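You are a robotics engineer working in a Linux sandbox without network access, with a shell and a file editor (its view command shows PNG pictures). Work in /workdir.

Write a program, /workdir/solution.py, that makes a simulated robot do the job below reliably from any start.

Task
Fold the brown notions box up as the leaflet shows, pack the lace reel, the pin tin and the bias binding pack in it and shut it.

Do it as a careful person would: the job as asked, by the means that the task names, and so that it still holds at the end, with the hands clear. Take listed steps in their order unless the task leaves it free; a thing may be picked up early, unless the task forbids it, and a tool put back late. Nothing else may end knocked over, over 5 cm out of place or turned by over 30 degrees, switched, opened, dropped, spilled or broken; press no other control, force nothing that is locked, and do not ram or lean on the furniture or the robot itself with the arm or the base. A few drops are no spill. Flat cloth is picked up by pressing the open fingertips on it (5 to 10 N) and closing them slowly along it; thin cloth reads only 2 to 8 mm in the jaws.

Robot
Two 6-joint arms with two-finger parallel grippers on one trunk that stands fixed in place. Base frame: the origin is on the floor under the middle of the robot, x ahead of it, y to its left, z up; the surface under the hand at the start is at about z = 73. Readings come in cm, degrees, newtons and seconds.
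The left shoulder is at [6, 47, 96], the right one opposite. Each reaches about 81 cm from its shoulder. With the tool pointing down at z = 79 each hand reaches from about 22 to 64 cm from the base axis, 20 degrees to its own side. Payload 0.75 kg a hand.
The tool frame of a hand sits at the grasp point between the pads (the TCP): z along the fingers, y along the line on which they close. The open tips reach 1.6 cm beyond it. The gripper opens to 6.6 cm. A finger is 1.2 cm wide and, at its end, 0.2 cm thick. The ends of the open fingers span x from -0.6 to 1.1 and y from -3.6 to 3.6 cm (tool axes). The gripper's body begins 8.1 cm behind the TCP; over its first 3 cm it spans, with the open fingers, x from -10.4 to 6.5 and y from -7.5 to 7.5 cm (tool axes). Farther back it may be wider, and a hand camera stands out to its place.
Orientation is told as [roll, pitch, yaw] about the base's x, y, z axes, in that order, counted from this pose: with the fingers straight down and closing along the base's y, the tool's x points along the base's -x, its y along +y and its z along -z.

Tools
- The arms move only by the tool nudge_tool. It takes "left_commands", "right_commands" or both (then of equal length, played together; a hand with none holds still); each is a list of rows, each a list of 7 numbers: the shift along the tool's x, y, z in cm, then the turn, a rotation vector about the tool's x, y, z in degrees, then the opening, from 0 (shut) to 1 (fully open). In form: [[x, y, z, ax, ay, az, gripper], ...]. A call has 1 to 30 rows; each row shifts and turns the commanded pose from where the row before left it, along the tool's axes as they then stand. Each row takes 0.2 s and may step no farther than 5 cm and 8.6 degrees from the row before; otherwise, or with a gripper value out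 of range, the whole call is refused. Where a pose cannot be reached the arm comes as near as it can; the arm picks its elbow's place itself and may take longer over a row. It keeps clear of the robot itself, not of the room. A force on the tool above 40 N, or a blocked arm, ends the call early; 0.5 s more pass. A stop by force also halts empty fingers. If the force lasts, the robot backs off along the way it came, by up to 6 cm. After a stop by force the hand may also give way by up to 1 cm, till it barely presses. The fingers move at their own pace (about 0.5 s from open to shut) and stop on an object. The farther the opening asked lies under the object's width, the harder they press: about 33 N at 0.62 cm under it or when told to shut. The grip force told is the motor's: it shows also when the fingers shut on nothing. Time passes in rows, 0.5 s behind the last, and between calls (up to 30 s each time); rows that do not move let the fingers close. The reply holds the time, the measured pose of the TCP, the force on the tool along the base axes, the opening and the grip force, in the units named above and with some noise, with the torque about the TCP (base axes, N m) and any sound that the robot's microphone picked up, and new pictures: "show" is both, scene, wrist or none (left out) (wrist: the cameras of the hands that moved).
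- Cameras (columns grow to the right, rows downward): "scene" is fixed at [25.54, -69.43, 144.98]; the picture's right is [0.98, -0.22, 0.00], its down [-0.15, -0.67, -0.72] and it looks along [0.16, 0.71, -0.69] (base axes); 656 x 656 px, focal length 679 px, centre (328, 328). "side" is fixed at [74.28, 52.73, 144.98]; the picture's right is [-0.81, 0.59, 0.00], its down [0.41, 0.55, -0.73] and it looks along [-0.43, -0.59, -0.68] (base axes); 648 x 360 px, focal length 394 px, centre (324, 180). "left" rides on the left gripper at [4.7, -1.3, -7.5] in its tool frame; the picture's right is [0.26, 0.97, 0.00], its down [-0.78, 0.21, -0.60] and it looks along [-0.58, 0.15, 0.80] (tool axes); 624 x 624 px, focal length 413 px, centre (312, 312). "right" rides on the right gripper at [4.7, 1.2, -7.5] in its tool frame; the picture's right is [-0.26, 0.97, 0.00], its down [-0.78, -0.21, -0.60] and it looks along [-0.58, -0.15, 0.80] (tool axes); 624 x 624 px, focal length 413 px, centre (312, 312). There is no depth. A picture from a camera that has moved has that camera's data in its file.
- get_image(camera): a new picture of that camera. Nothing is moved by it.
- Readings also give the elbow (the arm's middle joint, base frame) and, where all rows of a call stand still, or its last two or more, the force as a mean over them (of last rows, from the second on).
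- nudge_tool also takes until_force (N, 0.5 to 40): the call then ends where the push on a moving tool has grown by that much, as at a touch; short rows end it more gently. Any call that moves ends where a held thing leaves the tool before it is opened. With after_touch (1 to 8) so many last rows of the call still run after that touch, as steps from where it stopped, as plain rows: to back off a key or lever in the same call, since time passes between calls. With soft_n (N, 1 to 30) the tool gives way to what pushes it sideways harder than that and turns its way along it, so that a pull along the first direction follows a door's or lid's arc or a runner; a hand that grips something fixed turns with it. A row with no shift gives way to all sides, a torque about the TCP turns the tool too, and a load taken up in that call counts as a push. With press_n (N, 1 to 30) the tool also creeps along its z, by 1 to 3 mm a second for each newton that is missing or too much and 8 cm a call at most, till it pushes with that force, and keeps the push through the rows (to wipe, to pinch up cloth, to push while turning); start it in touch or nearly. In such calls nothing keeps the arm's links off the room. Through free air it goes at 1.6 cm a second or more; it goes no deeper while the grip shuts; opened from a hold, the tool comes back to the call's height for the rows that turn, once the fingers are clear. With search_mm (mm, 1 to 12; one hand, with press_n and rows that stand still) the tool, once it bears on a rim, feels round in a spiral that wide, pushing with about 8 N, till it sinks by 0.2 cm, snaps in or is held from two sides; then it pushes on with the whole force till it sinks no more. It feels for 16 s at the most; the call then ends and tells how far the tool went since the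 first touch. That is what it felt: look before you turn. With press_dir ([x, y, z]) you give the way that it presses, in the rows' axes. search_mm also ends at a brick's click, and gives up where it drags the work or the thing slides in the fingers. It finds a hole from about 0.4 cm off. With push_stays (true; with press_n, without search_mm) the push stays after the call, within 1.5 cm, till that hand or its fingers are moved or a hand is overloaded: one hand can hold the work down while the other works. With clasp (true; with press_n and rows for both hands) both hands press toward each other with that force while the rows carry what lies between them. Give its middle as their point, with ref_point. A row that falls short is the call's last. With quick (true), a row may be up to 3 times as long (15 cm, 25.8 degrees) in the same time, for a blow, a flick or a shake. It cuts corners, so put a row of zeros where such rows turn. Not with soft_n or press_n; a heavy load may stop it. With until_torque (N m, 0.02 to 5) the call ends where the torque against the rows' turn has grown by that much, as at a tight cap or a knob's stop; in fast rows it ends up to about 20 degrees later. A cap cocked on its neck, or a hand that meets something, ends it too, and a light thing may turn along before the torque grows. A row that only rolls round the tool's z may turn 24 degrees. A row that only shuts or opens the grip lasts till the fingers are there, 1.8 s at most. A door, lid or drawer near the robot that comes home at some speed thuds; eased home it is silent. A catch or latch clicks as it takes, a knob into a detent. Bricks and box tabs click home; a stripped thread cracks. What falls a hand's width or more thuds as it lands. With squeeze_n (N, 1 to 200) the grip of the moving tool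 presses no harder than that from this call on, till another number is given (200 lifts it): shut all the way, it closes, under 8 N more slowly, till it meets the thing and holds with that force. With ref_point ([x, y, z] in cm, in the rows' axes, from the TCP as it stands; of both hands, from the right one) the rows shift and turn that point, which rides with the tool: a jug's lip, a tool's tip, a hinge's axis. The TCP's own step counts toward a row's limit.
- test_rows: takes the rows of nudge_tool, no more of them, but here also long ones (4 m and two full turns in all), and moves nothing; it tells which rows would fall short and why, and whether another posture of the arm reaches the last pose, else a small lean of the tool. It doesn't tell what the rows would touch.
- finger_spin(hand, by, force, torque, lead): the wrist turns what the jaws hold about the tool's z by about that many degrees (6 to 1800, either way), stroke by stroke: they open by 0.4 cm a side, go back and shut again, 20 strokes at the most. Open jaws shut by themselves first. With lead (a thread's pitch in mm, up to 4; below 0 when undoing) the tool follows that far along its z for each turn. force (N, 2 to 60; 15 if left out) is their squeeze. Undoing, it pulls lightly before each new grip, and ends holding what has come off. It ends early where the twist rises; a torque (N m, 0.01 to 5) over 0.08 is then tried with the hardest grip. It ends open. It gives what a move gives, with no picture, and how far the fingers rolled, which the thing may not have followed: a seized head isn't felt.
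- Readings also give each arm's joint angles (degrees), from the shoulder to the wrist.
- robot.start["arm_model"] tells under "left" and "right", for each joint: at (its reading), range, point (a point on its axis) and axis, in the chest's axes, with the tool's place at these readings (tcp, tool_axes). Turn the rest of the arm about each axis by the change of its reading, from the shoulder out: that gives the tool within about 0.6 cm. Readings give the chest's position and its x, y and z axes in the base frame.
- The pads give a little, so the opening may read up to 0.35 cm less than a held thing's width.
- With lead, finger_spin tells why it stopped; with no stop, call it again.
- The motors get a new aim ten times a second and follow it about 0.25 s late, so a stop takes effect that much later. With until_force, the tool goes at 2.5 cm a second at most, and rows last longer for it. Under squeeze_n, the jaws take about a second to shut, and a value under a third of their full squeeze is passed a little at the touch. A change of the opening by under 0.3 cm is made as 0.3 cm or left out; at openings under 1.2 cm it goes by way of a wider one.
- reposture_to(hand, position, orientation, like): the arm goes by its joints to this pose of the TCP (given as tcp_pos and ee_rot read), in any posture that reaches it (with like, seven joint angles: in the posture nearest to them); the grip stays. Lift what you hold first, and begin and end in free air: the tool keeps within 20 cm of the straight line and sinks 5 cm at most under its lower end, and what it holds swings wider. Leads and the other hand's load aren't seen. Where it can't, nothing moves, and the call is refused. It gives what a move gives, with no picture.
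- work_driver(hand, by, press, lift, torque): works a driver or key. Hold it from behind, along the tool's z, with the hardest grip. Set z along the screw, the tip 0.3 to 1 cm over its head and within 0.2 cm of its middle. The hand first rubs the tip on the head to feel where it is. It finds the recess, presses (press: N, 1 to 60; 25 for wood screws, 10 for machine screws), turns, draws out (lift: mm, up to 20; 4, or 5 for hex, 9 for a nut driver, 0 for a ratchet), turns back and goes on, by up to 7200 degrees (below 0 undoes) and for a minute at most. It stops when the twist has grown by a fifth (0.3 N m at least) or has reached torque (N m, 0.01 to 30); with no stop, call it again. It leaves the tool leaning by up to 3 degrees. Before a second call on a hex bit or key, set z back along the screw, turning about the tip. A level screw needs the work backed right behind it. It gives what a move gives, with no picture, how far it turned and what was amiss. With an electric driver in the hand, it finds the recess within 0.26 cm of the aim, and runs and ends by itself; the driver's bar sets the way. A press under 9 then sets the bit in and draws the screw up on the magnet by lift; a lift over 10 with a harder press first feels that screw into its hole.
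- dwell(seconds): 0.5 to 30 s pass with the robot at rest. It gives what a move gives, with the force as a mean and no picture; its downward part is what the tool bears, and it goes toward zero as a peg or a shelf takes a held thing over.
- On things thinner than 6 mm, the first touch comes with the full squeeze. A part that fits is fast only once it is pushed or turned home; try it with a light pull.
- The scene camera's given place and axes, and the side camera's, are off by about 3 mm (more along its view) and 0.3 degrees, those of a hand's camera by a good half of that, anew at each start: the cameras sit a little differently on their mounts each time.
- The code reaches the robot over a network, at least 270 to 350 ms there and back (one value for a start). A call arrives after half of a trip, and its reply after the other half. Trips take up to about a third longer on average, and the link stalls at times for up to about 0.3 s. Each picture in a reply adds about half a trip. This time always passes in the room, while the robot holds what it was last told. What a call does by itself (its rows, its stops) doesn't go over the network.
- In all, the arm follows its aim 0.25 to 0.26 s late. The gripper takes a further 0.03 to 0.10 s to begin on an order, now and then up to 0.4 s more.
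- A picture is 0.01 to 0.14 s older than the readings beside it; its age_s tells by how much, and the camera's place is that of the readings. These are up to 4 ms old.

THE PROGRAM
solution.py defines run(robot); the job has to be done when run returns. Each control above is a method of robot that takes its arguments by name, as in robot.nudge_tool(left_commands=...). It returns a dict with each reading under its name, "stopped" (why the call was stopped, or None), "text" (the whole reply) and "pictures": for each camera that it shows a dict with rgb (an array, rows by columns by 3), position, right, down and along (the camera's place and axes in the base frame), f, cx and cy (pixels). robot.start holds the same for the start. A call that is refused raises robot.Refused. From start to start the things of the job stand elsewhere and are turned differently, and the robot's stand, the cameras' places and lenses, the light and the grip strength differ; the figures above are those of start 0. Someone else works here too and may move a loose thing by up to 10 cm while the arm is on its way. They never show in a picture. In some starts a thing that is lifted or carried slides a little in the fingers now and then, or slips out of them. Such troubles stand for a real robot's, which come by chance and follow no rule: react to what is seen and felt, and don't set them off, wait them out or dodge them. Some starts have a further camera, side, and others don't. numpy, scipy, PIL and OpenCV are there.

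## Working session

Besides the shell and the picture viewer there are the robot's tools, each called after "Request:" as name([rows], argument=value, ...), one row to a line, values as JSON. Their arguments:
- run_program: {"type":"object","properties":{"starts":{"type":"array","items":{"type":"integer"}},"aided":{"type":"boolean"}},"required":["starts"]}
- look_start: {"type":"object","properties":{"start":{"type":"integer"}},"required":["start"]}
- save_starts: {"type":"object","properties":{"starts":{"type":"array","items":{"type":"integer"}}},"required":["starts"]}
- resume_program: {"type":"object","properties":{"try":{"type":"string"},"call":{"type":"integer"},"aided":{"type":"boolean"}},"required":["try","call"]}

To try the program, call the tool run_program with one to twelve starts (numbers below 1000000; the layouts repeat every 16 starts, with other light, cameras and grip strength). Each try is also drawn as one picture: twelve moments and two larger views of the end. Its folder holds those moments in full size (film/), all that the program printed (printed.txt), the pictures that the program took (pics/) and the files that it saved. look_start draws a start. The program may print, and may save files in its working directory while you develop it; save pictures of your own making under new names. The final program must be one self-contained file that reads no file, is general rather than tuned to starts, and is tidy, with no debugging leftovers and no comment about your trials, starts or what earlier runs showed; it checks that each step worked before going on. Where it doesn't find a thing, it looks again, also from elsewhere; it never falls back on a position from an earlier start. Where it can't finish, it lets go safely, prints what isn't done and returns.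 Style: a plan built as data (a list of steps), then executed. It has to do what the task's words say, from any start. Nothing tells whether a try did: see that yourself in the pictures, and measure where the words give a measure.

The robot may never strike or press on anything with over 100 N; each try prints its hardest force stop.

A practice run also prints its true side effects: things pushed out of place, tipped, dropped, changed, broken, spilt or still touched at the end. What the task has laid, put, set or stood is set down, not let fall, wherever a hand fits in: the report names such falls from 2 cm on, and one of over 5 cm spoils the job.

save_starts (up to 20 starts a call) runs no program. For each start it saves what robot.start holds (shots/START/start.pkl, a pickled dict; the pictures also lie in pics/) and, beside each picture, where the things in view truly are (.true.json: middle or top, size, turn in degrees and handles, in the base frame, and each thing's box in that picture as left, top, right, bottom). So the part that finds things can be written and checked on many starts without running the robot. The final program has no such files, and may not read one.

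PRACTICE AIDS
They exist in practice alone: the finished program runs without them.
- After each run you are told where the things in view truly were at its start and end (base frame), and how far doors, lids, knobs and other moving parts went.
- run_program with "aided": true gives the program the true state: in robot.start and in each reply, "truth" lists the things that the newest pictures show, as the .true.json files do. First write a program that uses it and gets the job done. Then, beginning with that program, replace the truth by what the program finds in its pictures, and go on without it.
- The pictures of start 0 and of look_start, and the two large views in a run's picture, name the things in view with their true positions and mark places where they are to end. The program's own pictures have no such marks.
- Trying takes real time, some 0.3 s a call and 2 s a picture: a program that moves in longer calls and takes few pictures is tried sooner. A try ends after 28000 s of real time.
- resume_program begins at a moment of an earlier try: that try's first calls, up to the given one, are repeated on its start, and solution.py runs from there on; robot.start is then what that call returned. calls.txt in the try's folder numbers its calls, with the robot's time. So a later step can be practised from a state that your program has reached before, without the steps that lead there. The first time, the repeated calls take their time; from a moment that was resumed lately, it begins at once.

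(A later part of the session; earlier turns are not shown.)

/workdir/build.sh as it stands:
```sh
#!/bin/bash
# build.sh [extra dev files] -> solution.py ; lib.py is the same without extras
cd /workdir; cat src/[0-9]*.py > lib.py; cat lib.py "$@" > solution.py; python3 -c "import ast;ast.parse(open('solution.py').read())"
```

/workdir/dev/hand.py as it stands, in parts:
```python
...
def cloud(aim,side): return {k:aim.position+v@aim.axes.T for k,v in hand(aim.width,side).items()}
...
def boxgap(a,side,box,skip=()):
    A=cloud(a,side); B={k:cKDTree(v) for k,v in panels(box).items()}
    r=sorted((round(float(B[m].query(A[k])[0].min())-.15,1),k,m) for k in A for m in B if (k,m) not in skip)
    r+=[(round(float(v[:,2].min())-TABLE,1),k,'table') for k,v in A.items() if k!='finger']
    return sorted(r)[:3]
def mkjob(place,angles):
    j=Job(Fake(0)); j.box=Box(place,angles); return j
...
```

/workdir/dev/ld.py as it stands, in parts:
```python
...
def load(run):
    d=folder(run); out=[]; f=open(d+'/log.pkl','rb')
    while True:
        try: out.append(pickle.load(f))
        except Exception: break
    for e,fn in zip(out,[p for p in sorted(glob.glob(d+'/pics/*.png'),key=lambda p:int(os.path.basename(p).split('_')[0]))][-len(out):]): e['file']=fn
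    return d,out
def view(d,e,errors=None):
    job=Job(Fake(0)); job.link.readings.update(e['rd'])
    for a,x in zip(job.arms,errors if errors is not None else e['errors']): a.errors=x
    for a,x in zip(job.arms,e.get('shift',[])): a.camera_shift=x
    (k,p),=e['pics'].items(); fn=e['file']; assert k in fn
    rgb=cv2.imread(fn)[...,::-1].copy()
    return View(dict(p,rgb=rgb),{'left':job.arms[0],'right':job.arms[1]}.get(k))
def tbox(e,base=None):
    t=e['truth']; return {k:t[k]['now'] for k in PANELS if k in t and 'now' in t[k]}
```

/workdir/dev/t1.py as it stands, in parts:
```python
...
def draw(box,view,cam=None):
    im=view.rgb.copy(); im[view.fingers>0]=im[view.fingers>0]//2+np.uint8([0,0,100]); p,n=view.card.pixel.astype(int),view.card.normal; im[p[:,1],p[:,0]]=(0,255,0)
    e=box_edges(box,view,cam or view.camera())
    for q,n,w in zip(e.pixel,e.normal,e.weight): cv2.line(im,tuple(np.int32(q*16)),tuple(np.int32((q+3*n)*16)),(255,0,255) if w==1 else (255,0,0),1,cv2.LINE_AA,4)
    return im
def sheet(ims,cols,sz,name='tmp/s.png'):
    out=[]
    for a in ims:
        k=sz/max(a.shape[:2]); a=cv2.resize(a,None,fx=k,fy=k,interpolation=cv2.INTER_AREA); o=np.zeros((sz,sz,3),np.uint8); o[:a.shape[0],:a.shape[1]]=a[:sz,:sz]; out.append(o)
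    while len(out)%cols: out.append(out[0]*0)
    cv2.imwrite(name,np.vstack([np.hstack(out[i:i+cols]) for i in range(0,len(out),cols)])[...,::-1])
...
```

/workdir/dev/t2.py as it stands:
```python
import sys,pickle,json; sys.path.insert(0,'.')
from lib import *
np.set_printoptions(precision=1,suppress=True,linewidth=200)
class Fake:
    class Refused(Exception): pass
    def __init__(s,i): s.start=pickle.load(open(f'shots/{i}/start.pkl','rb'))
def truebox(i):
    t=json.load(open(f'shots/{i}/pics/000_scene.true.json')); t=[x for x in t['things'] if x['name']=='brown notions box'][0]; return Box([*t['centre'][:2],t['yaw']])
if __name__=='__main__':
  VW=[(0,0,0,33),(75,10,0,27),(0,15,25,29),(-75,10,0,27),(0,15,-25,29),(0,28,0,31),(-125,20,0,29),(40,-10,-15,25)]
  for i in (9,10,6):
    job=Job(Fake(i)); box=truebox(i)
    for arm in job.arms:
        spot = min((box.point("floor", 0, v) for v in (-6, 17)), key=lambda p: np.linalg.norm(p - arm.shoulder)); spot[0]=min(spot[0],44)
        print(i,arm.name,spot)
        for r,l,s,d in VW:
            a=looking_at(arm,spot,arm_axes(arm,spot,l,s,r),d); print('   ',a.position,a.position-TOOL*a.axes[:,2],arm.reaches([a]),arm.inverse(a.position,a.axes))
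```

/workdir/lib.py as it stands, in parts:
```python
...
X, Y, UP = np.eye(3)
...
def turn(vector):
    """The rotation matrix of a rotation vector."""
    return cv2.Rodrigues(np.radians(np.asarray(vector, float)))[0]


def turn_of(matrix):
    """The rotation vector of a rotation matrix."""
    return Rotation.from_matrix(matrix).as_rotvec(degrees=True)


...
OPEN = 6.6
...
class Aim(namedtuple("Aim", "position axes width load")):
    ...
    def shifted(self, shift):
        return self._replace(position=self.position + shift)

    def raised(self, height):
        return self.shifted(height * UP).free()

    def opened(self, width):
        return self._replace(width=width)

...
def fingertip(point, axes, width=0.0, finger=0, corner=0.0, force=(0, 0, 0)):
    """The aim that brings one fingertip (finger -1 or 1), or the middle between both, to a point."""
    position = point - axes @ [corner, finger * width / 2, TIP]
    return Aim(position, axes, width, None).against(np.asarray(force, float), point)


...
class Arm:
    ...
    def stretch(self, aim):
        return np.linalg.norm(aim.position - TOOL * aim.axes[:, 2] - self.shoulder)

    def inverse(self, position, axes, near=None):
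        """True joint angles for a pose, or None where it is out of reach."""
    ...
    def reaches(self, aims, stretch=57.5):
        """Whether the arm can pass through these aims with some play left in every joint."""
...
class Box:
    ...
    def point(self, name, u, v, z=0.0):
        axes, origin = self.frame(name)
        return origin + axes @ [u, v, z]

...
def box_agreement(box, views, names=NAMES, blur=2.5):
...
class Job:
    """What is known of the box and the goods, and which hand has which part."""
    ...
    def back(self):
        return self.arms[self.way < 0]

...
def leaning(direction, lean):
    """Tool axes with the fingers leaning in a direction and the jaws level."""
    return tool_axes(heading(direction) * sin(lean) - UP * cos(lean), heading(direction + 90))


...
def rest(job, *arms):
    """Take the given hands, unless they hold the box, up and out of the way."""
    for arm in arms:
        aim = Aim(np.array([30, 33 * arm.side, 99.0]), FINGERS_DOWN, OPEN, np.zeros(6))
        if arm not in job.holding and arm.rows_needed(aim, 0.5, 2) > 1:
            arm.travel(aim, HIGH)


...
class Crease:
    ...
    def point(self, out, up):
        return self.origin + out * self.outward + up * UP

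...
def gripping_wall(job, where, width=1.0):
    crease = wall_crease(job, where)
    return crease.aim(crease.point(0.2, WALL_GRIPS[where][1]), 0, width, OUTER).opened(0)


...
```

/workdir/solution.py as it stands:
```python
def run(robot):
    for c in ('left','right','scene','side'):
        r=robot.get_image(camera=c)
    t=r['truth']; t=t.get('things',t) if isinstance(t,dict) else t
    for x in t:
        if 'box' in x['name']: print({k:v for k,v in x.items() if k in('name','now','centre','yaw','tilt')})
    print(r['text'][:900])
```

View /workdir/tmp/s.png

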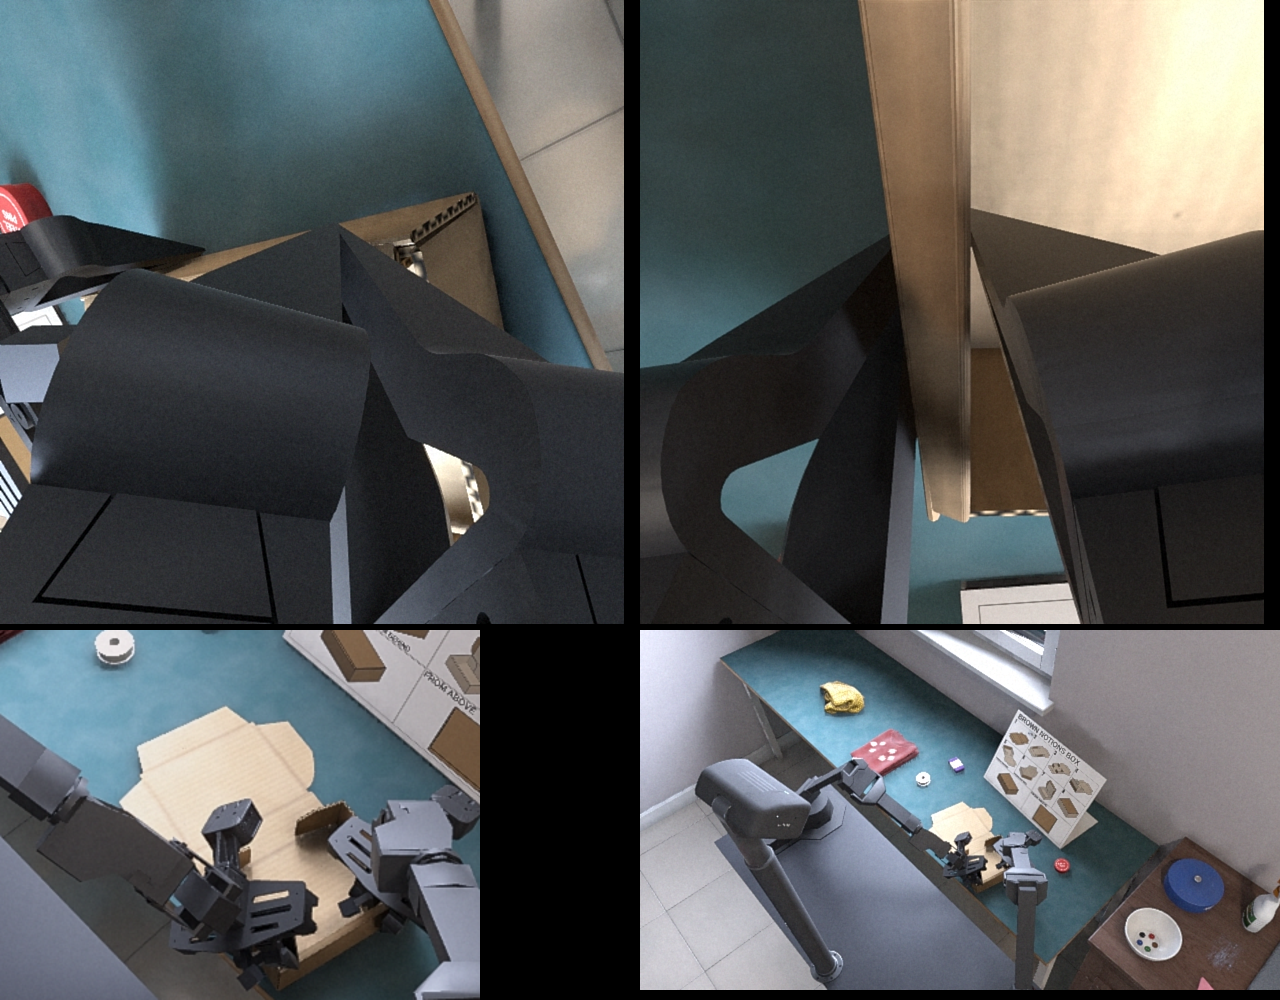

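```bash
cd /workdir; cat dev/ld.py; cat src/30_vision.py src/35_calib.py
```

```text
import sys,pickle,json,glob,os,time; sys.path.insert(0,'.'); sys.path.insert(0,'dev')
from lib import *
from t1 import draw,sheet
from t2 import Fake
np.set_printoptions(precision=2,suppress=True,linewidth=220)
def folder(run):
    return run if os.path.isdir(run) else sorted(glob.glob(f'runs/{int(run.split("_")[0]):03d}_start'+(run.split('_')[1] if '_' in run else '*')))[0]
def load(run):
    d=folder(run); out=[]; f=open(d+'/log.pkl','rb')
    while True:
        try: out.append(pickle.load(f))
        except Exception: break
    for e,fn in zip(out,[p for p in sorted(glob.glob(d+'/pics/*.png'),key=lambda p:int(os.path.basename(p).split('_')[0]))][-len(out):]): e['file']=fn
    return d,out
def view(d,e,errors=None):
    job=Job(Fake(0)); job.link.readings.update(e['rd'])
    for a,x in zip(job.arms,errors if errors is not None else e['errors']): a.errors=x
    for a,x in zip(job.arms,e.get('shift',[])): a.camera_shift=x
    (k,p),=e['pics'].items(); fn=e['file']; assert k in fn
    rgb=cv2.imread(fn)[...,::-1].copy()
    return View(dict(p,rgb=rgb),{'left':job.arms[0],'right':job.arms[1]}.get(k))
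def tbox(e,base=None):
    t=e['truth']; return {k:t[k]['now'] for k in PANELS if k in t and 'now' in t[k]}


# ---------------------------------------------------------------------------------- pictures

Camera = namedtuple("Camera", "position axes")
Edges = namedtuple("Edges", "index side pixel normal weight")
DIRECTIONS = 16
FINGER_HULL = [(x, y, TIP - depth) for depth, low, high, back in ((0, -0.5, 0.85, 0.3), (6.7, -2.9, 2.9, 3.0))
               for x in (low, high) for y in (-0.1, back)]


class View:
    """A picture with its camera. For a hand camera the pose follows the arm's calibration."""

    def __init__(self, picture, arm=None):
        self.rgb = np.asarray(picture["rgb"])
        self.focal = picture["f"]
        self.centre = np.array([picture["cx"], picture["cy"]]) - 0.5
        axes = np.column_stack([picture["right"], picture["down"], picture["along"]])
        self.given = Camera(np.array(picture["position"], float), Rotation.from_matrix(axes).as_matrix())
        self.arm = arm
        if arm:
            self.joints, self.width = arm.joints(), arm.width
            self.tool = arm.forward(self.joints)

    def mount(self, shift):
        """A hand camera in the tool's frame."""
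        position, axes = self.tool
        return Camera(axes.T @ (self.given.position - position) + shift, axes.T @ self.given.axes)

    def camera(self, errors=None):
        if not self.arm:
            return self.given
        errors = self.arm.errors if errors is None else errors
        position, axes = self.arm.forward(self.joints + errors[:6])
        mount, turned = self.mount(self.arm.camera_shift), axes @ turn(errors[6:])
        return Camera(position + TIP * axes[:, 2] + turned @ (mount.position - TIP * UP), turned @ mount.axes)

    @cached_property
    def fingers(self):
        """The part of the picture that the hand's own fingers cover."""
        mask = np.zeros(self.rgb.shape[:2], np.uint8)
        for side in (-1, 1) if self.arm else ():
            corners = (np.array(FINGER_HULL) + [0, self.width / 2, 0]) * [1, side, 1]
            pixels = self.project(corners, self.mount(self.arm.camera_shift))
            cv2.fillConvexPoly(mask, cv2.convexHull(np.int32(pixels)), 1)
        return cv2.dilate(mask, np.ones((9, 9), np.uint8))

    def project(self, points, camera):
        local = (points - camera.position) @ camera.axes
        return local[..., :2] / np.maximum(local[..., 2:], 0.3) * self.focal + self.centre

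    def cells(self, pixels):
        """The rows and columns of pixels."""
        height, width = self.rgb.shape[:2]
        column = np.clip(np.rint(pixels[..., 0]), 0, width - 1).astype(int)
        row = np.clip(np.rint(pixels[..., 1]), 0, height - 1).astype(int)
        return row, column

    def shows(self, cells):
        """Which cells lie in the picture and clear of the fingers."""
        (row, column), (height, width) = cells, self.rgb.shape[:2]
        return (column > 3) & (row > 3) & (column < width - 4) & (row < height - 4) & (self.fingers[cells] == 0)

    @cached_property
    def colours(self):
        """Masks for the colours of the table, the card and the three goods."""
        r, g, b = np.moveaxis(cv2.GaussianBlur(self.rgb.astype(np.float32), (0, 0), 1.0), 2, 0)
        table = (g - r > 0.06 * (g + r) + 1) & (g > 0.72 * b)
        glare = np.minimum(np.minimum(r, g), b) > 215
        return {"table": table,
                "card": ((r - b > 0.05 * (r + b) + 2) & (g > 0.62 * r) & (g > b)) | (glare & ~table),
                "red": (r > 1.35 * g + 8) & (r > 1.2 * b) & (b > 0.75 * g),
                "purple": (b > 1.2 * g + 6) & (r > 1.03 * g),
                "pale": ~table & (np.minimum(np.minimum(r, g), b) > 0.7 * np.maximum(r, b)) & (r > 85)}

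    @cached_property
    def contours(self):
        """Edge pixels with their normals, each once for either sense."""
        image = cv2.GaussianBlur(np.sqrt(self.rgb.astype(np.float32)) * 16, (0, 0), 1.1)
        dx, dy = cv2.Sobel(image, cv2.CV_32F, 1, 0), cv2.Sobel(image, cv2.CV_32F, 0, 1)
        strongest = np.argmax(dx * dx + dy * dy, 2)[..., None]
        dx, dy = (np.take_along_axis(d, strongest, 2)[..., 0] for d in (dx, dy))
        found = cv2.Canny(dx.astype(np.int16), dy.astype(np.int16), 18, 36, L2gradient=True)
        row, column = np.nonzero(found)
        normal = np.c_[dx[row, column], dy[row, column]]
        normal /= np.linalg.norm(normal, axis=1)[:, None]
        return np.tile(np.c_[column, row], (2, 1)).astype(float), np.vstack([normal, -normal])

    def outlines(self, mask):
        """The edges that have the given mask on their inner side."""
        pixel, normal = self.contours
        keep = mask[self.cells(pixel - 3 * normal)] & self.shows(self.cells(pixel))
        return Outlines(pixel[keep], normal[keep], mask.shape)

    @cached_property
    def card(self):
        return self.outlines(self.colours["card"])

    @cached_property
    def things(self):
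        return self.outlines(~self.colours["table"])

    @cached_property
    def dark(self):
        """The edges that are darker on their inner side."""
        (pixel, normal), light = self.contours, cv2.GaussianBlur(self.rgb, (0, 0), 1.0).max(2).astype(int)
        keep = light[self.cells(pixel - 3 * normal)] + 8 < light[self.cells(pixel + 3 * normal)]
        return Outlines(pixel[keep], normal[keep], light.shape)

    def sample(self, colour, points):
        """Which points in the room show this colour, and which of them are in view at all."""
        cells = self.cells(self.project(points, self.camera()))
        shown = self.shows(cells)
        return self.colours[colour][cells] & shown, shown


class Outlines:
    """Directed edges of a picture, ready to be searched."""

    def __init__(self, pixel, normal, shape):
        self.pixel, self.normal, self.shape = pixel, normal, shape

    @staticmethod
    def direction(normal):
        return atan(normal[..., 1], normal[..., 0]) * DIRECTIONS / 360

    @cached_property
    def distances(self):
        """For each direction, how far every pixel is from an edge that faces this way."""
        maps = []
        for number in range(DIRECTIONS):
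            near = np.abs(wrap((self.direction(self.normal) - number) * 360 / DIRECTIONS)) < 22
            blank = np.ones(self.shape, np.uint8)
            blank[tuple(self.pixel[near].astype(int).T[::-1])] = 0
            maps.append(cv2.distanceTransform(blank, cv2.DIST_L2, 3).clip(0, 250).astype(np.uint8))
        return np.array(maps)

    def distance(self, cells, normal):
        return self.distances[(np.rint(self.direction(normal)).astype(int) % DIRECTIONS, *cells)].astype(np.float32)

    def nearest(self, pixel, normal, gate):
        """The edge pixels that match the given ones, and which of those have a match."""
        if not len(self.pixel) or not len(pixel):
            return pixel, np.zeros(len(pixel), bool)
        scale = 2 * gate
        tree = cKDTree(np.c_[self.pixel, scale * self.normal])
        distance, index = tree.query(np.c_[pixel, scale * normal], distance_upper_bound=1.2 * gate)
        return self.pixel[np.minimum(index, len(self.pixel) - 1)], np.isfinite(distance)


# ---------------------------------------------------------------------------------- seeing the box

def panel_frames(box):
    frames = [box.frame(name) for name in PANELS]
    return np.array([axes for axes, _ in frames]), np.array([origin for _, origin in frames])


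def edge_points(box, index, side):
    """Where edge samples are in the room, on the panel's inner (side 1) or outer (side -1) face."""
    axes, origin = (part[EDGE_PANEL[index]] for part in panel_frames(box))
    return origin + np.einsum("nij,nj->ni", axes, EDGE_POINT[index] + SKIN * side[:, None] * UP)


def hidden(box, points, owner, eye):
    """Which points lie behind another panel, seen from the eye."""
    covered = np.zeros(len(points), bool)
    for number, (name, panel) in enumerate(PANELS.items()):
        axes, origin = box.frame(name)
        start, ends = (eye - origin) @ axes, (points - origin) @ axes
        through = np.nonzero((ends[:, 2] * np.sign(start[2]) < -0.05) & (owner != number) & ~covered)[0]
        hit = start[:2] + (ends[through, :2] - start[:2]) * (start[2] / (start[2] - ends[through, 2:]))
        sides = np.roll(panel.outline, -1, 0) - panel.outline
        offset = hit[:, None] - panel.outline
        covered[through] = (sides[:, 0] * offset[..., 1] - sides[:, 1] * offset[..., 0] > 0).all(1)
    return covered


def box_edges(box, view, camera, crop=True):
    """The edges of the box that a view should show."""
    folded = np.array([abs(angle) > 40 for angle in box.angles.values()])
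    index = np.nonzero((EDGE_CREASE == 0) | folded[EDGE_CREASE])[0]
    axes = panel_frames(box)[0][EDGE_PANEL[index]]
    face, outward = axes[:, :, 2], np.einsum("nij,nj->ni", axes, EDGE_NORMAL[index])
    sight = camera.position - edge_points(box, index, np.zeros(len(index)))
    sight /= np.linalg.norm(sight, axis=1)[:, None]
    facing, free = (sight * face).sum(1), EDGE_CREASE[index] == 0
    side = np.where(facing > 0, 1.0, -1.0)
    rim = free & ((sight * outward).sum(1) > 0.45)
    index, side, face, outward = (np.concatenate([a, b[rim]]) for a, b in (
        (index, index), (side, -side), (face, face), (outward, outward)))
    weight = np.r_[np.where(free & ~rim, 1.0, 0.4), np.ones(rim.sum())]
    points = edge_points(box, index, side)
    pixel = view.project(points, camera)
    tangent = view.project(points + 0.05 * np.cross(face, outward), camera) - pixel
    length = np.linalg.norm(tangent, axis=1) + 1e-9
    away = view.project(points + 0.05 * (outward + 0.3 * side[:, None] * face), camera) - pixel
    away[:len(rim)] = (view.project(points + 0.05 * outward, camera) - pixel)[:len(rim)]
    normal = tangent[:, ::-1] * [1, -1] / length[:, None]
    normal *= np.where((normal * away).sum(1) < 0, -1, 1)[:, None]
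    keep = ~hidden(box, points, EDGE_PANEL[index], camera.position)
    if crop:
        keep &= view.shows(view.cells(pixel)) & (length > 0.06)
    return Edges(index[keep], side[keep], pixel[keep], normal[keep], weight[keep])


def agreement(view, pixel, normal, weight, blur):
    """How well model edges lie on the card's edges in a view: the gain and the weight that counted."""
    cells, inner = view.cells(pixel), view.cells(pixel - 4 * normal)
    counted = weight * view.shows(cells) * (view.colours["card"][inner] | view.colours["table"][inner])
    return (counted * np.exp(-0.5 * (view.card.distance(cells, normal) / blur) ** 2)).sum(-1), counted.sum(-1)


def box_agreement(box, views, names=NAMES, blur=2.5):
    total = np.zeros(2)
    for view in views:
        edges = box_edges(box, view, view.camera())
        chosen = np.isin(EDGE_PANEL[edges.index], [NAMES.index(name) for name in names])
        total += agreement(view, edges.pixel[chosen], edges.normal[chosen], edges.weight[chosen], blur)
    return total


def search_place(box, views, places, blur):
    """The best of many places for the box as it is folded. The blur is in cm."""
    score = np.zeros(len(places))
    for view in views:
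        camera = view.camera()
        edges = box_edges(box, view, camera, crop=False)
        chosen = np.nonzero(edges.weight == 1)[0]
        chosen = chosen[::len(chosen) // 110 + 1]
        index, side = edges.index[chosen], edges.side[chosen]
        home = box.moved((0, 0, 0))
        points = edge_points(home, index, side)
        outward = np.einsum("nij,nj->ni", panel_frames(home)[0][EDGE_PANEL[index]], EDGE_NORMAL[index])
        tangent = np.cross(panel_frames(home)[0][EDGE_PANEL[index], :, 2] * side[:, None], outward)
        scale = view.focal / np.linalg.norm(box.point("floor", 0, 0) - camera.position)
        for yaw in np.unique(places[:, 2]):
            rows = np.nonzero(places[:, 2] == yaw)[0]
            spot = points @ turn(UP * yaw).T + (places[rows] * [1, 1, 0])[:, None]
            pixel = view.project(spot, camera)
            step = view.project(spot + 0.05 * tangent @ turn(UP * yaw).T, camera) - pixel
            normal = step[..., ::-1] * [-1, 1] / (np.linalg.norm(step, axis=-1, keepdims=True) + 1e-9)
            gain, counted = agreement(view, pixel, normal, 1.0, blur * scale)
            score[rows] += gain - 0.4 * counted
    return box.moved(places[np.argmax(score)])


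def register(views, state, spread, gates, first=0.0):
    """Fit parameters so that the box's edges meet those of the views.

    state maps the parameters to the box and the views' cameras; spread says how far from zero each
    is expected to be. The gates are the pixel distances within which edges are paired, round by round.
    """
    values = np.zeros(len(spread)) + first
    for gate in gates:
        box, cameras = state(values)
        pairs = []
        for view, camera in zip(views, cameras):
            edges = box_edges(box, view, camera)
            target, paired = view.card.nearest(edges.pixel, edges.normal, gate)
            pairs.append(Edges(*(part[paired] for part in edges._replace(pixel=target))))

        def misfit(trial):
            box, cameras = state(trial)
            return np.concatenate([
                ((view.project(edge_points(box, pair.index, pair.side), camera) - pair.pixel) * pair.normal).sum(1)
                for view, camera, pair in zip(views, cameras, pairs)])

        error = misfit(values)
        slope = np.array([misfit(values + 0.01 * step) - error for step in np.diag(spread)]).T / 0.01
        weight = np.concatenate([pair.weight for pair in pairs]) / (1 + (3 * error / gate) ** 2) / (1 + gate)
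        curvature = slope.T @ (weight[:, None] * slope) + np.eye(len(spread))
        values -= spread * np.linalg.solve(curvature, slope.T @ (weight * error) + values / spread)
    return values


def search_angle(box, views, name, low, high):
    """The box with the angle of one crease that suits the views best."""
    def score(angle):
        gain, counted = box_agreement(box.bent({name: angle}), views, blur=4.0)
        return gain - 0.4 * counted - 0.02 * abs(angle - box[name])

    return box.bent({name: max(np.arange(low, high + 1, 3.0), key=score)})


def fit_box(box, views, shift=0.5, bend=1.5, loose=(), gates=(14, 10, 7, 5, 4, 3, 3)):
    """Refine the place of the box and its angles; the loose creases may change more than the rest."""
    cameras = [view.camera() for view in views]
    names = [name for name in NAMES[1:] if name in loose or box[name]] if bend else []

    def state(values):
        return Box(box.place + values[:3], box.angles | {
            name: box[name] + value for name, value in zip(names, values[3:])}), cameras

    spread = np.r_[shift, shift, 3 * shift, [8.0 if name in loose else bend for name in names]]
    return state(register(views, state, spread, gates))[0]


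def find_blank(views):
    """Search the whole table for the flat blank."""
    places = grid(np.arange(28, 60, 1.5), np.arange(-30, 30, 1.5), np.arange(-90, 270, 6.0))
    box = search_place(Box((42, 0, 0)), views, places, 1.3)
    return fit_box(box, views, shift=2.0)


# ---------------------------------------------------------------------------------- calibration

def finger_edges(view, shift):
    """Where the outlines of the two fingertips should be in a hand camera's view, and their normals."""
    half, rows = view.width / 2, []
    for side in (-1, 1):
        rows += [((x, side * (half - 0.03), TIP), (1, 0, 0), side) for x in np.linspace(-0.1, 0.55, 5)]
        rows += [((0.82 + 0.22 * depth, side * (half + 0.2 + 0.37 * depth), TIP - depth),
                  (0.22, side * 0.37, -1), side) for depth in np.linspace(0.2, 1.6, 5)]
    points, tangents, sides = map(np.array, zip(*rows))
    pixel = view.project(points, view.mount(shift))
    step = view.project(points + 0.01 * tangents, view.mount(shift)) - pixel
    return pixel, step[:, ::-1] * [1, -1] * (sides / np.linalg.norm(step, axis=1))[:, None]


def fit_camera_shift(views):
    """How far a hand camera sits from its given place, judged by the fingertips in its views."""
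    def misfit(shift):
        pixel, normal = finger_edges(views[0], shift)
        return sum(view.dark.distance(view.cells(pixel), normal).clip(0, 6).sum() for view in views)

    shift = min(grid(*[span(0.6, 0.1)] * 3), key=misfit)
    for gate in (5, 4, 3):
        pixel, normal = finger_edges(views[0], shift)
        slope = np.array([((finger_edges(views[0], shift + step)[0] - pixel) * normal).sum(1) / 0.01
                          for step in 0.01 * np.eye(3)]).T
        pairs = [view.dark.nearest(pixel, normal, gate) for view in views]
        error = np.concatenate([((pixel - target) * normal).sum(1)[paired] for target, paired in pairs])
        slope = np.concatenate([slope[paired] for _, paired in pairs])
        shift = shift - np.linalg.solve(slope.T @ slope + 25 * np.eye(3), slope.T @ error + 25 * shift)
    return shift


def guess_errors(box, views):
    """A first guess at an arm's joint zeros: the best of many that are drawn at random."""
    guesses = np.random.default_rng(0).normal(size=(1200, 9)) * ERROR_SPREAD * (np.arange(9) < 6)
    score = np.zeros(len(guesses))
    for view in views:
        edges = box_edges(box, view, view.camera())
        points, normal = edge_points(box, edges.index[::4], edges.side[::4]), edges.normal[::4]
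        pixel = np.array([view.project(points, view.camera(guess)) for guess in guesses])
        score += agreement(view, pixel, np.broadcast_to(normal, pixel.shape), 1.0, 10.0)[0]
    return guesses[np.argmax(score)]


def fit_calibration(box, arms, views):
    """Fit both arms' joint zeros and camera mounts, and the place of the flat blank, to the views."""
    first = [np.zeros(3)]
    for arm in arms:
        own = [view for view in views if view.arm is arm]
        arm.camera_shift = fit_camera_shift(own)
        first.append(guess_errors(box, own[:4]))

    def state(values):
        errors = dict(zip(arms, values[3:].reshape(2, 9)))
        return box.moved(box.place + values[:3]), [view.camera(errors[view.arm]) for view in views]

    values = register(views, state, np.r_[1.0, 1.0, 1.0, ERROR_SPREAD, ERROR_SPREAD],
                      (40, 30, 22, 16, 12, 8, 6, 4, 3, 3, 2.5, 2.5), np.concatenate(first))
    for arm, errors in zip(arms, values[3:].reshape(2, 9)):
        arm.errors = errors
    return state(values)[0]
```

```bash
cd /workdir; cat dev/t1.py | head -40; cat > tmp/t.py <<'P'
from dev.ld import *
d,L=load('108_11')
for e in L[-8:]: print(e['n'],e['tag'],list(e['pics']),e['file'],e['box'][0], e['truth'].get('box',{}).get('centre'))
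P
python3 -m tmp.t
```

```text
import sys,pickle,json,time; sys.path.insert(0,'.')
from lib import *
np.set_printoptions(precision=2,suppress=True,linewidth=200)
def draw(box,view,cam=None):
    im=view.rgb.copy(); im[view.fingers>0]=im[view.fingers>0]//2+np.uint8([0,0,100]); p,n=view.card.pixel.astype(int),view.card.normal; im[p[:,1],p[:,0]]=(0,255,0)
    e=box_edges(box,view,cam or view.camera())
    for q,n,w in zip(e.pixel,e.normal,e.weight): cv2.line(im,tuple(np.int32(q*16)),tuple(np.int32((q+3*n)*16)),(255,0,255) if w==1 else (255,0,0),1,cv2.LINE_AA,4)
    return im
def sheet(ims,cols,sz,name='tmp/s.png'):
    out=[]
    for a in ims:
        k=sz/max(a.shape[:2]); a=cv2.resize(a,None,fx=k,fy=k,interpolation=cv2.INTER_AREA); o=np.zeros((sz,sz,3),np.uint8); o[:a.shape[0],:a.shape[1]]=a[:sz,:sz]; out.append(o)
    while len(out)%cols: out.append(out[0]*0)
    cv2.imwrite(name,np.vstack([np.hstack(out[i:i+cols]) for i in range(0,len(out),cols)])[...,::-1])
if __name__=='__main__':
    ims=[]
    for i in range(16):
        s=pickle.load(open(f'shots/{i}/start.pkl','rb')); t=json.load(open(f'shots/{i}/pics/000_scene.true.json')); t=[x for x in t['things'] if x['name']=='brown notions box'][0]
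        V=[View(s['pictures']['scene'])]; t0=time.time(); b=find_blank(V); a=box_agreement(b,V)
        print(i,b.place-[*t['centre'][:2],t['yaw']],a,round(a[0]/a[1],2),round(time.time()-t0,1),s['chest position']); ims.append(draw(b,V[0]))
    sheet([ims[i] for i in(0,11,13,15)],2,656)
292 crease the wall top ['right'] runs/108_start11/pics/337_right.png [ 37.21 -13.84  -4.5 ] [37.0, -13.5, 73.2]
311 lock the tabs ['left'] runs/108_start11/pics/358_left.png [37.99 -6.68  0.  ] [38.3, -6.4, 73.1]
329 lock the tabs ['left'] runs/108_start11/pics/377_left.png [38.04 -5.76  0.  ] [38.1, -5.5, 75.5]
330 lock the tabs ['scene'] runs/108_start11/pics/378_scene.png [38.04 -5.76  0.  ] [38.1, -5.5, 75.5]
331 lock the tabs ['side'] runs/108_start11/pics/379_side.png [38.04 -5.76  0.  ] [38.1, -5.5, 75.5]
347 lock the tabs ['left'] runs/108_start11/pics/395_left.png [38.1  -6.01  0.  ] [38.3, -5.7, 75.4]
348 lock the tabs ['scene'] runs/108_start11/pics/396_scene.png [38.1  -6.01  0.  ] [38.3, -5.7, 75.4]
349 lock the tabs ['side'] runs/108_start11/pics/397_side.png [38.1  -6.01  0.  ] [38.3, -5.7, 75.4]
```

```bash
cd /workdir; cat > tmp/t.py <<'P'
from dev.ld import *
d,L=load('108_11')
e=[e for e in L if e['n']==311][0]; v=view(d,e); b=Box(*e['box']); print(b.angles,tbox(e),e['errors'],e['shift'])
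class J: pass
j=Job(Fake(0)); j.box=b; j.link.fixed_views=lambda:[]
print(see(j,[v]),j.box.place,box_agreement(j.box,[v]),j.box.angles)
sheet([v.rgb,draw(j.box,v)],2,624)
P
python3 -m tmp.t
```

```text
{'floor': 0.0, 'front wall': 90, 'wall top': 70, 'inner wall': 110, 'back wall': 0.0, 'lid': 0.0, 'flap': 0.0, 'left side': 89, 'right side': 89, 'left front ear': 89, 'right front ear': 89, 'left back ear': np.float64(83.17355184086829), 'right back ear': np.float64(80.90674637197266), 'left wing': 0.0, 'right wing': 0.0} {'front wall': 90.2, 'wall top': 69.2, 'inner wall': 110.8, 'back wall': 0.0, 'left side': 88.3, 'right side': 88.3, 'left front ear': 89.8, 'right front ear': 89.8, 'left back ear': 82.5, 'right back ear': 80.7, 'left wing': 0.2} [array([-0.14,  0.15, -0.27, -1.52, -1.28,  0.51, -0.11, -0.08,  0.01]), array([-0.21,  0.16,  0.24, -0.89, -0.55, -1.96,  0.1 , -0.12, -0.03])] [array([ 0.04, -0.37,  0.3 ]), array([-0.18,  0.09,  0.29])]
True [38.13 -6.97 -0.53] [250.72 296.4 ] {'floor': 0.0, 'front wall': np.float64(91.43777843225763), 'wall top': np.float64(69.68105663570114), 'inner wall': np.float64(109.37452455130729), 'back wall': 0.0, 'lid': 0.0, 'flap': 0.0, 'left side': np.float64(86.35360102467149), 'right side': np.float64(89.85784978445221), 'left front ear': np.float64(87.80038253952783), 'right front ear': np.float64(89.0), 'left back ear': np.float64(83.17355184086829), 'right back ear': np.float64(82.25069651772353), 'left wing': 0.0, 'right wing': 0.0}
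```

View /workdir/tmp/s.png

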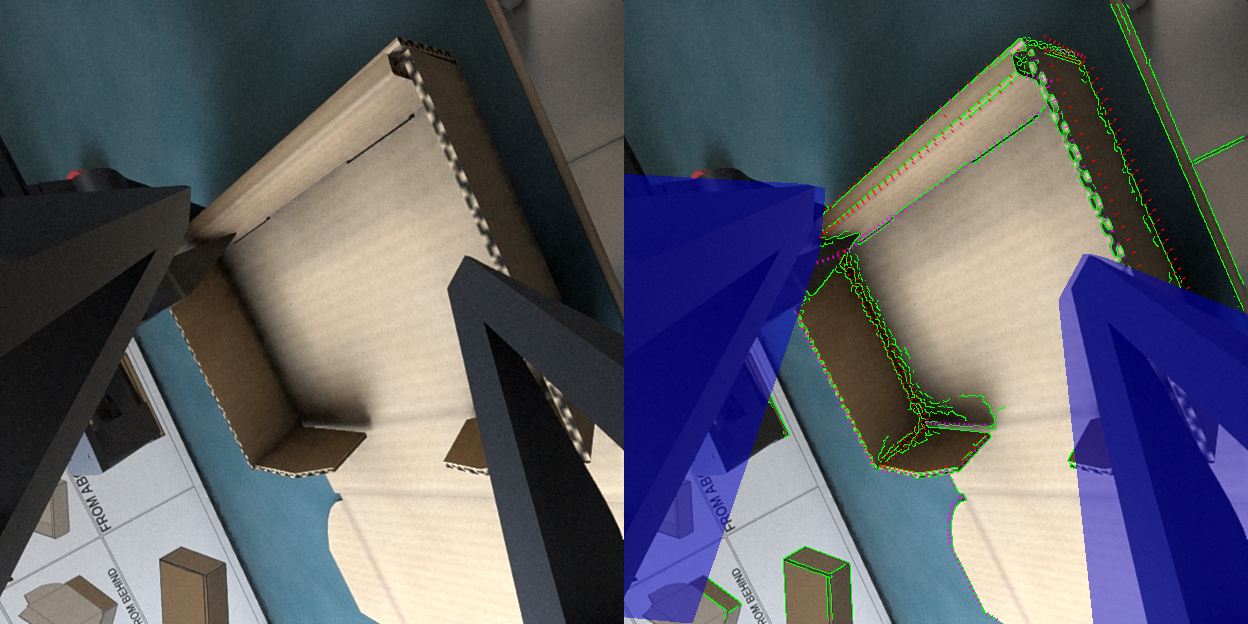

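```bash
cd /workdir
cat > tmp/t.py <<'P'
from dev.hand import *
def lying(job, point, depth, width, lean=70, swing=0):
    axes = leaning(job.box.place[2] - 90+swing*job.way, lean)
    return fingertip(point + depth * axes[:, 2] - (0.6 + 0.33*depth) * axes[:, 0], axes).opened(width)
for y in (-14,-6.5):
  j=mkjob((37.5,y,0),FRONT); R=gripping_wall(j,'far end').opened(.85)
  for u0,sw in ((-3,0),(-4,0),(-4.7,0),(-3,10),(-4,8),(-2,15),(-5.5,-5)):
    a=lying(j,j.box.point('floor',u0,-6.3,5.0),1.2,0,70,sw)
    print(y,u0,sw,gap(a,1,R,-1),gap(a.raised(4),1,R,-1)[0],boxgap(a,1,j.box,[('finger','wall top'),('finger','inner wall'),('finger','front wall'),('finger','left front ear')])[:2],round(j.back.stretch(a),1),j.back.inverse(*a[:2]))
j=mkjob((37.5,-14,0),FRONT|{'left side':90,'right side':90})
for lean in (70,65):
  a=lying(j,j.box.point('floor',0,7.2,4.1),4,4.9,lean); print(gap(a,1,R.shifted(-7.5*Y).opened(4),-1),boxgap(a,1,j.box,[('finger','left back ear'),('finger','right back ear')]),j.back.stretch(a),j.back.inverse(*a[:2]))
P
python3 -m tmp.t
```

```text
-14 -3 0 (0.2, 'plate', 'plate') 0.1 [(1.0, 'plate', 'left side'), (1.7, 'cube', 'left back ear')] 57.1 None
-14 -4 0 (0.3, 'plate', 'plate') 0.2 [(1.0, 'plate', 'left side'), (1.6, 'cube', 'left back ear')] 56.6 [ -60.4   68.3   52.8 -105.7   28.8  118.7]
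-14 -4.7 0 (0.3, 'plate', 'plate') 0.2 [(1.0, 'plate', 'left side'), (1.2, 'finger', 'left side')] 56.3 [ -61.1   67.5   54.6 -107.9   28.5  120.9]
-14 -3 10 (0.4, 'plate', 'plate') 0.2 [(1.0, 'plate', 'left side'), (1.1, 'cube', 'left side')] 55.8 [ -62.6   66.4   57.  -126.6   20.4  134.5]
-14 -4 8 (0.3, 'plate', 'plate') 0.6 [(0.5, 'cube', 'left side'), (1.0, 'plate', 'left side')] 55.6 [ -62.9   65.8   58.2 -124.8   22.   133.6]
-14 -2 15 (0.4, 'plate', 'plate') 0.1 [(1.0, 'plate', 'left side'), (1.2, 'cube', 'left side')] 55.9 [ -63.4   66.5   56.8 -139.1   16.8  144.4]
-14 -5.5 -5 (0.3, 'plate', 'plate') 0.3 [(0.9, 'finger', 'left side'), (1.0, 'plate', 'left side')] 56.8 [ -60.4   68.6   52.2 -100.8   32.9  116.1]
-6.5 -3 0 (0.2, 'plate', 'plate') 0.1 [(1.0, 'plate', 'left side'), (1.7, 'cube', 'left back ear')] 50.9 [ -55.2   57.6   76.9 -118.9   37.8  138.3]
-6.5 -4 0 (0.3, 'plate', 'plate') 0.2 [(1.0, 'plate', 'left side'), (1.6, 'cube', 'left back ear')] 50.4 [ -56.1   56.8   78.8 -121.2   37.7  140.4]
-6.5 -4.7 0 (0.3, 'plate', 'plate') 0.2 [(1.0, 'plate', 'left side'), (1.2, 'finger', 'left side')] 50.0 [ -56.8   56.2   80.1 -122.9   37.7  141.8]
-6.5 -3 10 (0.4, 'plate', 'plate') 0.2 [(1.0, 'plate', 'left side'), (1.1, 'cube', 'left side')] 49.4 [ -58.6   55.4   82.  -140.2   32.4  152.5]
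-6.5 -4 8 (0.3, 'plate', 'plate') 0.6 [(0.5, 'cube', 'left side'), (1.0, 'plate', 'left side')] 49.1 [ -58.9   55.    82.8 -138.1   33.6  151.5]
-6.5 -2 15 (0.4, 'plate', 'plate') 0.1 [(1.0, 'plate', 'left side'), (1.2, 'cube', 'left side')] 49.4 [ -59.4   55.4   82.  -149.8   30.2  158.8]
-6.5 -5.5 -5 (0.3, 'plate', 'plate') 0.3 [(0.9, 'finger', 'left side'), (1.0, 'plate', 'left side')] 50.5 [ -56.1   57.    78.3 -115.3   40.8  137.4]
(5.1, 'finger', 'finger') [(1.3, 'cube', 'lid'), (1.6, 'cube', 'table'), (2.1, 'cube', 'back wall')] 50.515117193371196 [ -50.3   58.1   78.3 -115.6   41.7  138.5]
(5.2, 'finger', 'finger') [(1.8, 'cube', 'lid'), (2.1, 'cube', 'table'), (2.7, 'cube', 'back wall')] 50.80199514602276 [ -50.8   57.    77.3 -108.2   37.   131.3]
```

```bash
cd /workdir; ./build.sh; cat lib.py > solution.py; cat >> solution.py <<'P'

def run(robot):
    import pickle
    job=Job(robot); rest(job,*job.arms); rng=np.random.default_rng(1); out=[]
    while len(out)<260:
        arm=job.arms[rng.integers(2)]
        p=np.array([38,arm.side*rng.uniform(-12,35),rng.uniform(73,84)])
        axes=leaning(-arm.side*rng.uniform(20,100),rng.uniform(0,55))@turn(UP*rng.uniform(-130,130))
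        a=fingertip(p,axes,0).opened(OPEN)
        if not arm.reaches([a,a.shifted(-10*X),a.shifted(-17*X)]): continue
        p0,R0=arm.command
        rows=[[*map(float,np.r_[R0.T@(a.position-p0),turn_of(R0.T@axes)]),1.]]+[[*map(float,axes.T@(-.7*X)),0,0,0,1.]]*29
        try: r=robot.test_rows(**{arm.name+'_commands':rows})
        except robot.Refused as e: print(e); continue
        out.append((arm.side,a.position,axes,r['text']))
        if len(out)<3: print(r['text'][:500])
    pickle.dump(out,open('body.pkl','wb'))
P
```

```text
(no output)
```

Request:
run_program(starts=[0], aided=true)

```text
start 0: the program ran to its end; ended at 104 s after 264 calls; force stops 0; side effects: none; picture: runs/110_start0/film.png
truly, at the start (base frame, cm): brown notions box middle [44.3, -9.5, 73.1], turned -12.0 degrees; lace reel middle [39.6, 27.9, 73.9], turned -58.0 degrees; brown notions box inside top [44.3, -9.4, 73.3], turned -12.0 degrees; pin tin middle [42.2, -35.8, 73.9], turned -175.0 degrees; bias binding pack middle [36.0, 19.7, 73.8], turned -165.0 degrees; brown notions box front wall middle [42.4, -18.7, 73.1], turned to -0.0 degrees (shut 90.0, open 0.0); brown notions box wall top middle [41.8, -21.3, 73.1], turned to -0.0 degrees (shut 90.0, open 0.0); brown notions box left front ear middle [31.5, -16.6, 73.1], turned to -0.0 degrees (shut 90.0, open 0.0); brown notions box inner wall middle [41.3, -24.0, 73.1], turned to 0.0 degrees (shut 90.0, open 0.0); brown notions box left side middle [33.4, -7.3, 73.1], turned to 0.0 degrees (shut 90.0, open 0.0); brown notions box right front ear middle [53.2, -21.1, 73.1], turned to -0.0 degrees (shut 90.0, open 0.0); brown notions box left lid wing middle [38.2, 10.5, 73.1], turned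 to 0.0 degrees (shut 90.0, open 0.0); brown notions box right side middle [55.1, -11.8, 73.1], turned to 0.0 degrees (shut 90.0, open 0.0); brown notions box back wall middle [46.2, -0.4, 73.1], turned to -0.0 degrees (shut 90.0, open 0.0); brown notions box left back ear middle [35.3, 1.8, 73.1], turned to 0.0 degrees (shut 90.0, open 0.0); brown notions box lid middle [48.0, 8.2, 73.1], turned to -0.0 degrees (shut 90.0, open 0.0)
truly, at the end (base frame, cm): brown notions box middle [44.3, -9.5, 73.1], turned -12.0 degrees; lace reel middle [39.6, 27.9, 73.9], turned -58.0 degrees; brown notions box inside top [44.3, -9.4, 73.3], turned -12.0 degrees; pin tin middle [42.2, -35.8, 73.9], turned -175.0 degrees; bias binding pack middle [36.0, 19.7, 73.8], turned -165.0 degrees; brown notions box inner wall middle [41.3, -24.0, 73.1], turned to 0.0 degrees (shut 90.0, open 0.0); brown notions box left front ear middle [31.5, -16.6, 73.1], turned to -0.0 degrees (shut 90.0, open 0.0); brown notions box wall top middle [41.8, -21.3, 73.1], turned to -0.0 degrees (shut 90.0, open 0.0); brown notions box front wall middle [42.4, -18.7, 73.1], turned to -0.0 degrees (shut 90.0, open 0.0); folded red blouse middle [46.8, 51.5, 75.7], turned -89.0 degrees; folded red blouse middle [47.5, 50.7, 73.9], turned -91.0 degrees; brown notions box left lid wing middle [38.2, 10.5, 73.1], turned to 0.0 degrees (shut 90.0, open 0.0); brown notions box lid flap middle [49.7, 16.4, 73.1], turned to 0.0 degrees (shut 90.0, open 0.0); brown notions box left side middle [33.4, -7.3, 73.1], turned to 0.0 degrees (shut 90.0, open 0.0); brown notions box right front ear middle [53.2, -21.1, 73.1], turned to -0.0 degrees (shut 90.0, open 0.0); brown notions box lid middle [48.0, 8.2, 73.1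], turned to -0.0 degrees (shut 90.0, open 0.0)
truly, parts that move: brown notions box front wall turns from 90 (shut) to 0 (open) degrees: -0 at the start, -0 to -0 on the way, -0 at the end; brown notions box wall top turns from 90 (shut) to 0 (open) degrees: -0 at the start, -0 to -0 on the way, -0 at the end; brown notions box left front ear turns from 90 (shut) to 0 (open) degrees: -0 at the start, -0 to -0 on the way, -0 at the end; brown notions box inner wall turns from 90 (shut) to 0 (open) degrees: 0 at the start, 0 to 0 on the way, 0 at the end; brown notions box left side turns from 90 (shut) to 0 (open) degrees: 0 at the start, 0 to 0 on the way, 0 at the end; brown notions box right front ear turns from 90 (shut) to 0 (open) degrees: -0 at the start, -0 to -0 on the way, -0 at the end; brown notions box left lid wing turns from 90 (shut) to 0 (open) degrees: 0 at the start, 0 to 0 on the way, 0 at the end; brown notions box right side turns from 90 (shut) to 0 (open) degrees: 0 at the start, 0 to 0 on the way, 0 at the end
left hand would fall short: row 20, 21, 22, 23, 24, 25, 26, 27, 28, 29, 30 (row 20: the arm would meet the robot's body; short by 0.4 cm and 0.0 degrees; no clear posture reaches the last pose from here)
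right hand would fall short: row 27, 28, 29, 30 (row 27: the arm would meet the robot's body; short by 0.9 cm and 0.0 degrees; no clear posture reaches the last pose from here)
```

```bash
cd /workdir; cat > tmp/t.py <<'P'
from dev.hand import *
import pickle,re
D=pickle.load(open('runs/110_start0/body.pkl','rb')); rows=[]
for side,p,R,t in D:
    m=re.search(r"row (\d+): the arm would meet the robot's body; short by ([\d.]+) cm and ([\d.]+)",t)
    if not m: 
        if 'fall short' in t: print(t[:150]); 
        continue
    q=p-X*(.7*(int(m[1])-1)-float(m[2])); C=cloud(Aim(q,R,OPEN,None),side)
    lo={k:v[np.argmin(v[:,0])] for k,v in C.items()}
    rows.append((q,R,C,side,float(m[3])))
print(len(rows))
# fit: box x<=a, z<=b  -> distance of cloud to the box
from scipy.optimize import minimize
def dist(C,a,b): 
    P=np.vstack(list(C.values())); return np.hypot(np.maximum(P[:,0]-a,0),np.maximum(P[:,2]-b,0)).min()
for a in (13,14,15,16,17,18):
  print(a,*[f"{b}:{np.median(d):.1f}/{np.std(d):.2f}" for b in (78,80,81,82,83,84,85,86,88) for d in [[dist(r[2],a,b) for r in rows[::2]]]])
pickle.dump(rows,open('tmp/body.pkl','wb'))
P
python3 -m tmp.t | sort | uniq -c | sort -rn | head -20
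```

```text
      7 right hand would fall short: row 1, 2, 3, 4, 5, 6, 7, 8, 9, 10, 11, 12, 13, 14, 15, 16, 17, 18, 19, 20, 21, 22, 23, 24, 25, 26, 27, 28, 29, 30 (row 1:
      5 left hand would fall short: row 1, 2, 3, 4, 5, 6, 7, 8, 9, 10, 11, 12, 13, 14, 15, 16, 17, 18, 19, 20, 21, 22, 23, 24, 25, 26, 27, 28, 29, 30 (row 1: 
      1 244
      1 18 78:2.5/1.24 80:1.3/0.92 81:0.8/0.76 82:0.4/0.56 83:0.0/0.38 84:0.0/0.26 85:0.0/0.17 86:0.0/0.08 88:0.0/0.00
      1 17 78:3.3/1.09 80:2.2/0.86 81:1.6/0.74 82:1.1/0.59 83:0.7/0.45 84:0.3/0.34 85:0.0/0.24 86:0.0/0.15 88:0.0/0.10
      1 16 78:4.1/0.97 80:3.0/0.77 81:2.5/0.65 82:2.0/0.54 83:1.5/0.45 84:1.0/0.42 85:0.7/0.43 86:0.3/0.41 88:0.0/0.40
      1 15 78:4.9/0.89 80:3.8/0.69 81:3.3/0.57 82:2.8/0.49 83:2.2/0.45 84:1.9/0.50 85:1.5/0.58 86:1.2/0.69 88:0.5/0.77
      1 14 78:5.7/0.80 80:4.7/0.61 81:4.1/0.52 82:3.6/0.48 83:3.1/0.51 84:2.7/0.60 85:2.4/0.77 86:2.0/0.91 88:1.2/1.08
      1 13 78:6.6/0.73 80:5.4/0.56 81:4.9/0.52 82:4.4/0.53 83:3.9/0.60 84:3.7/0.75 85:3.3/0.94 86:2.9/1.11 88:2.0/1.33
```

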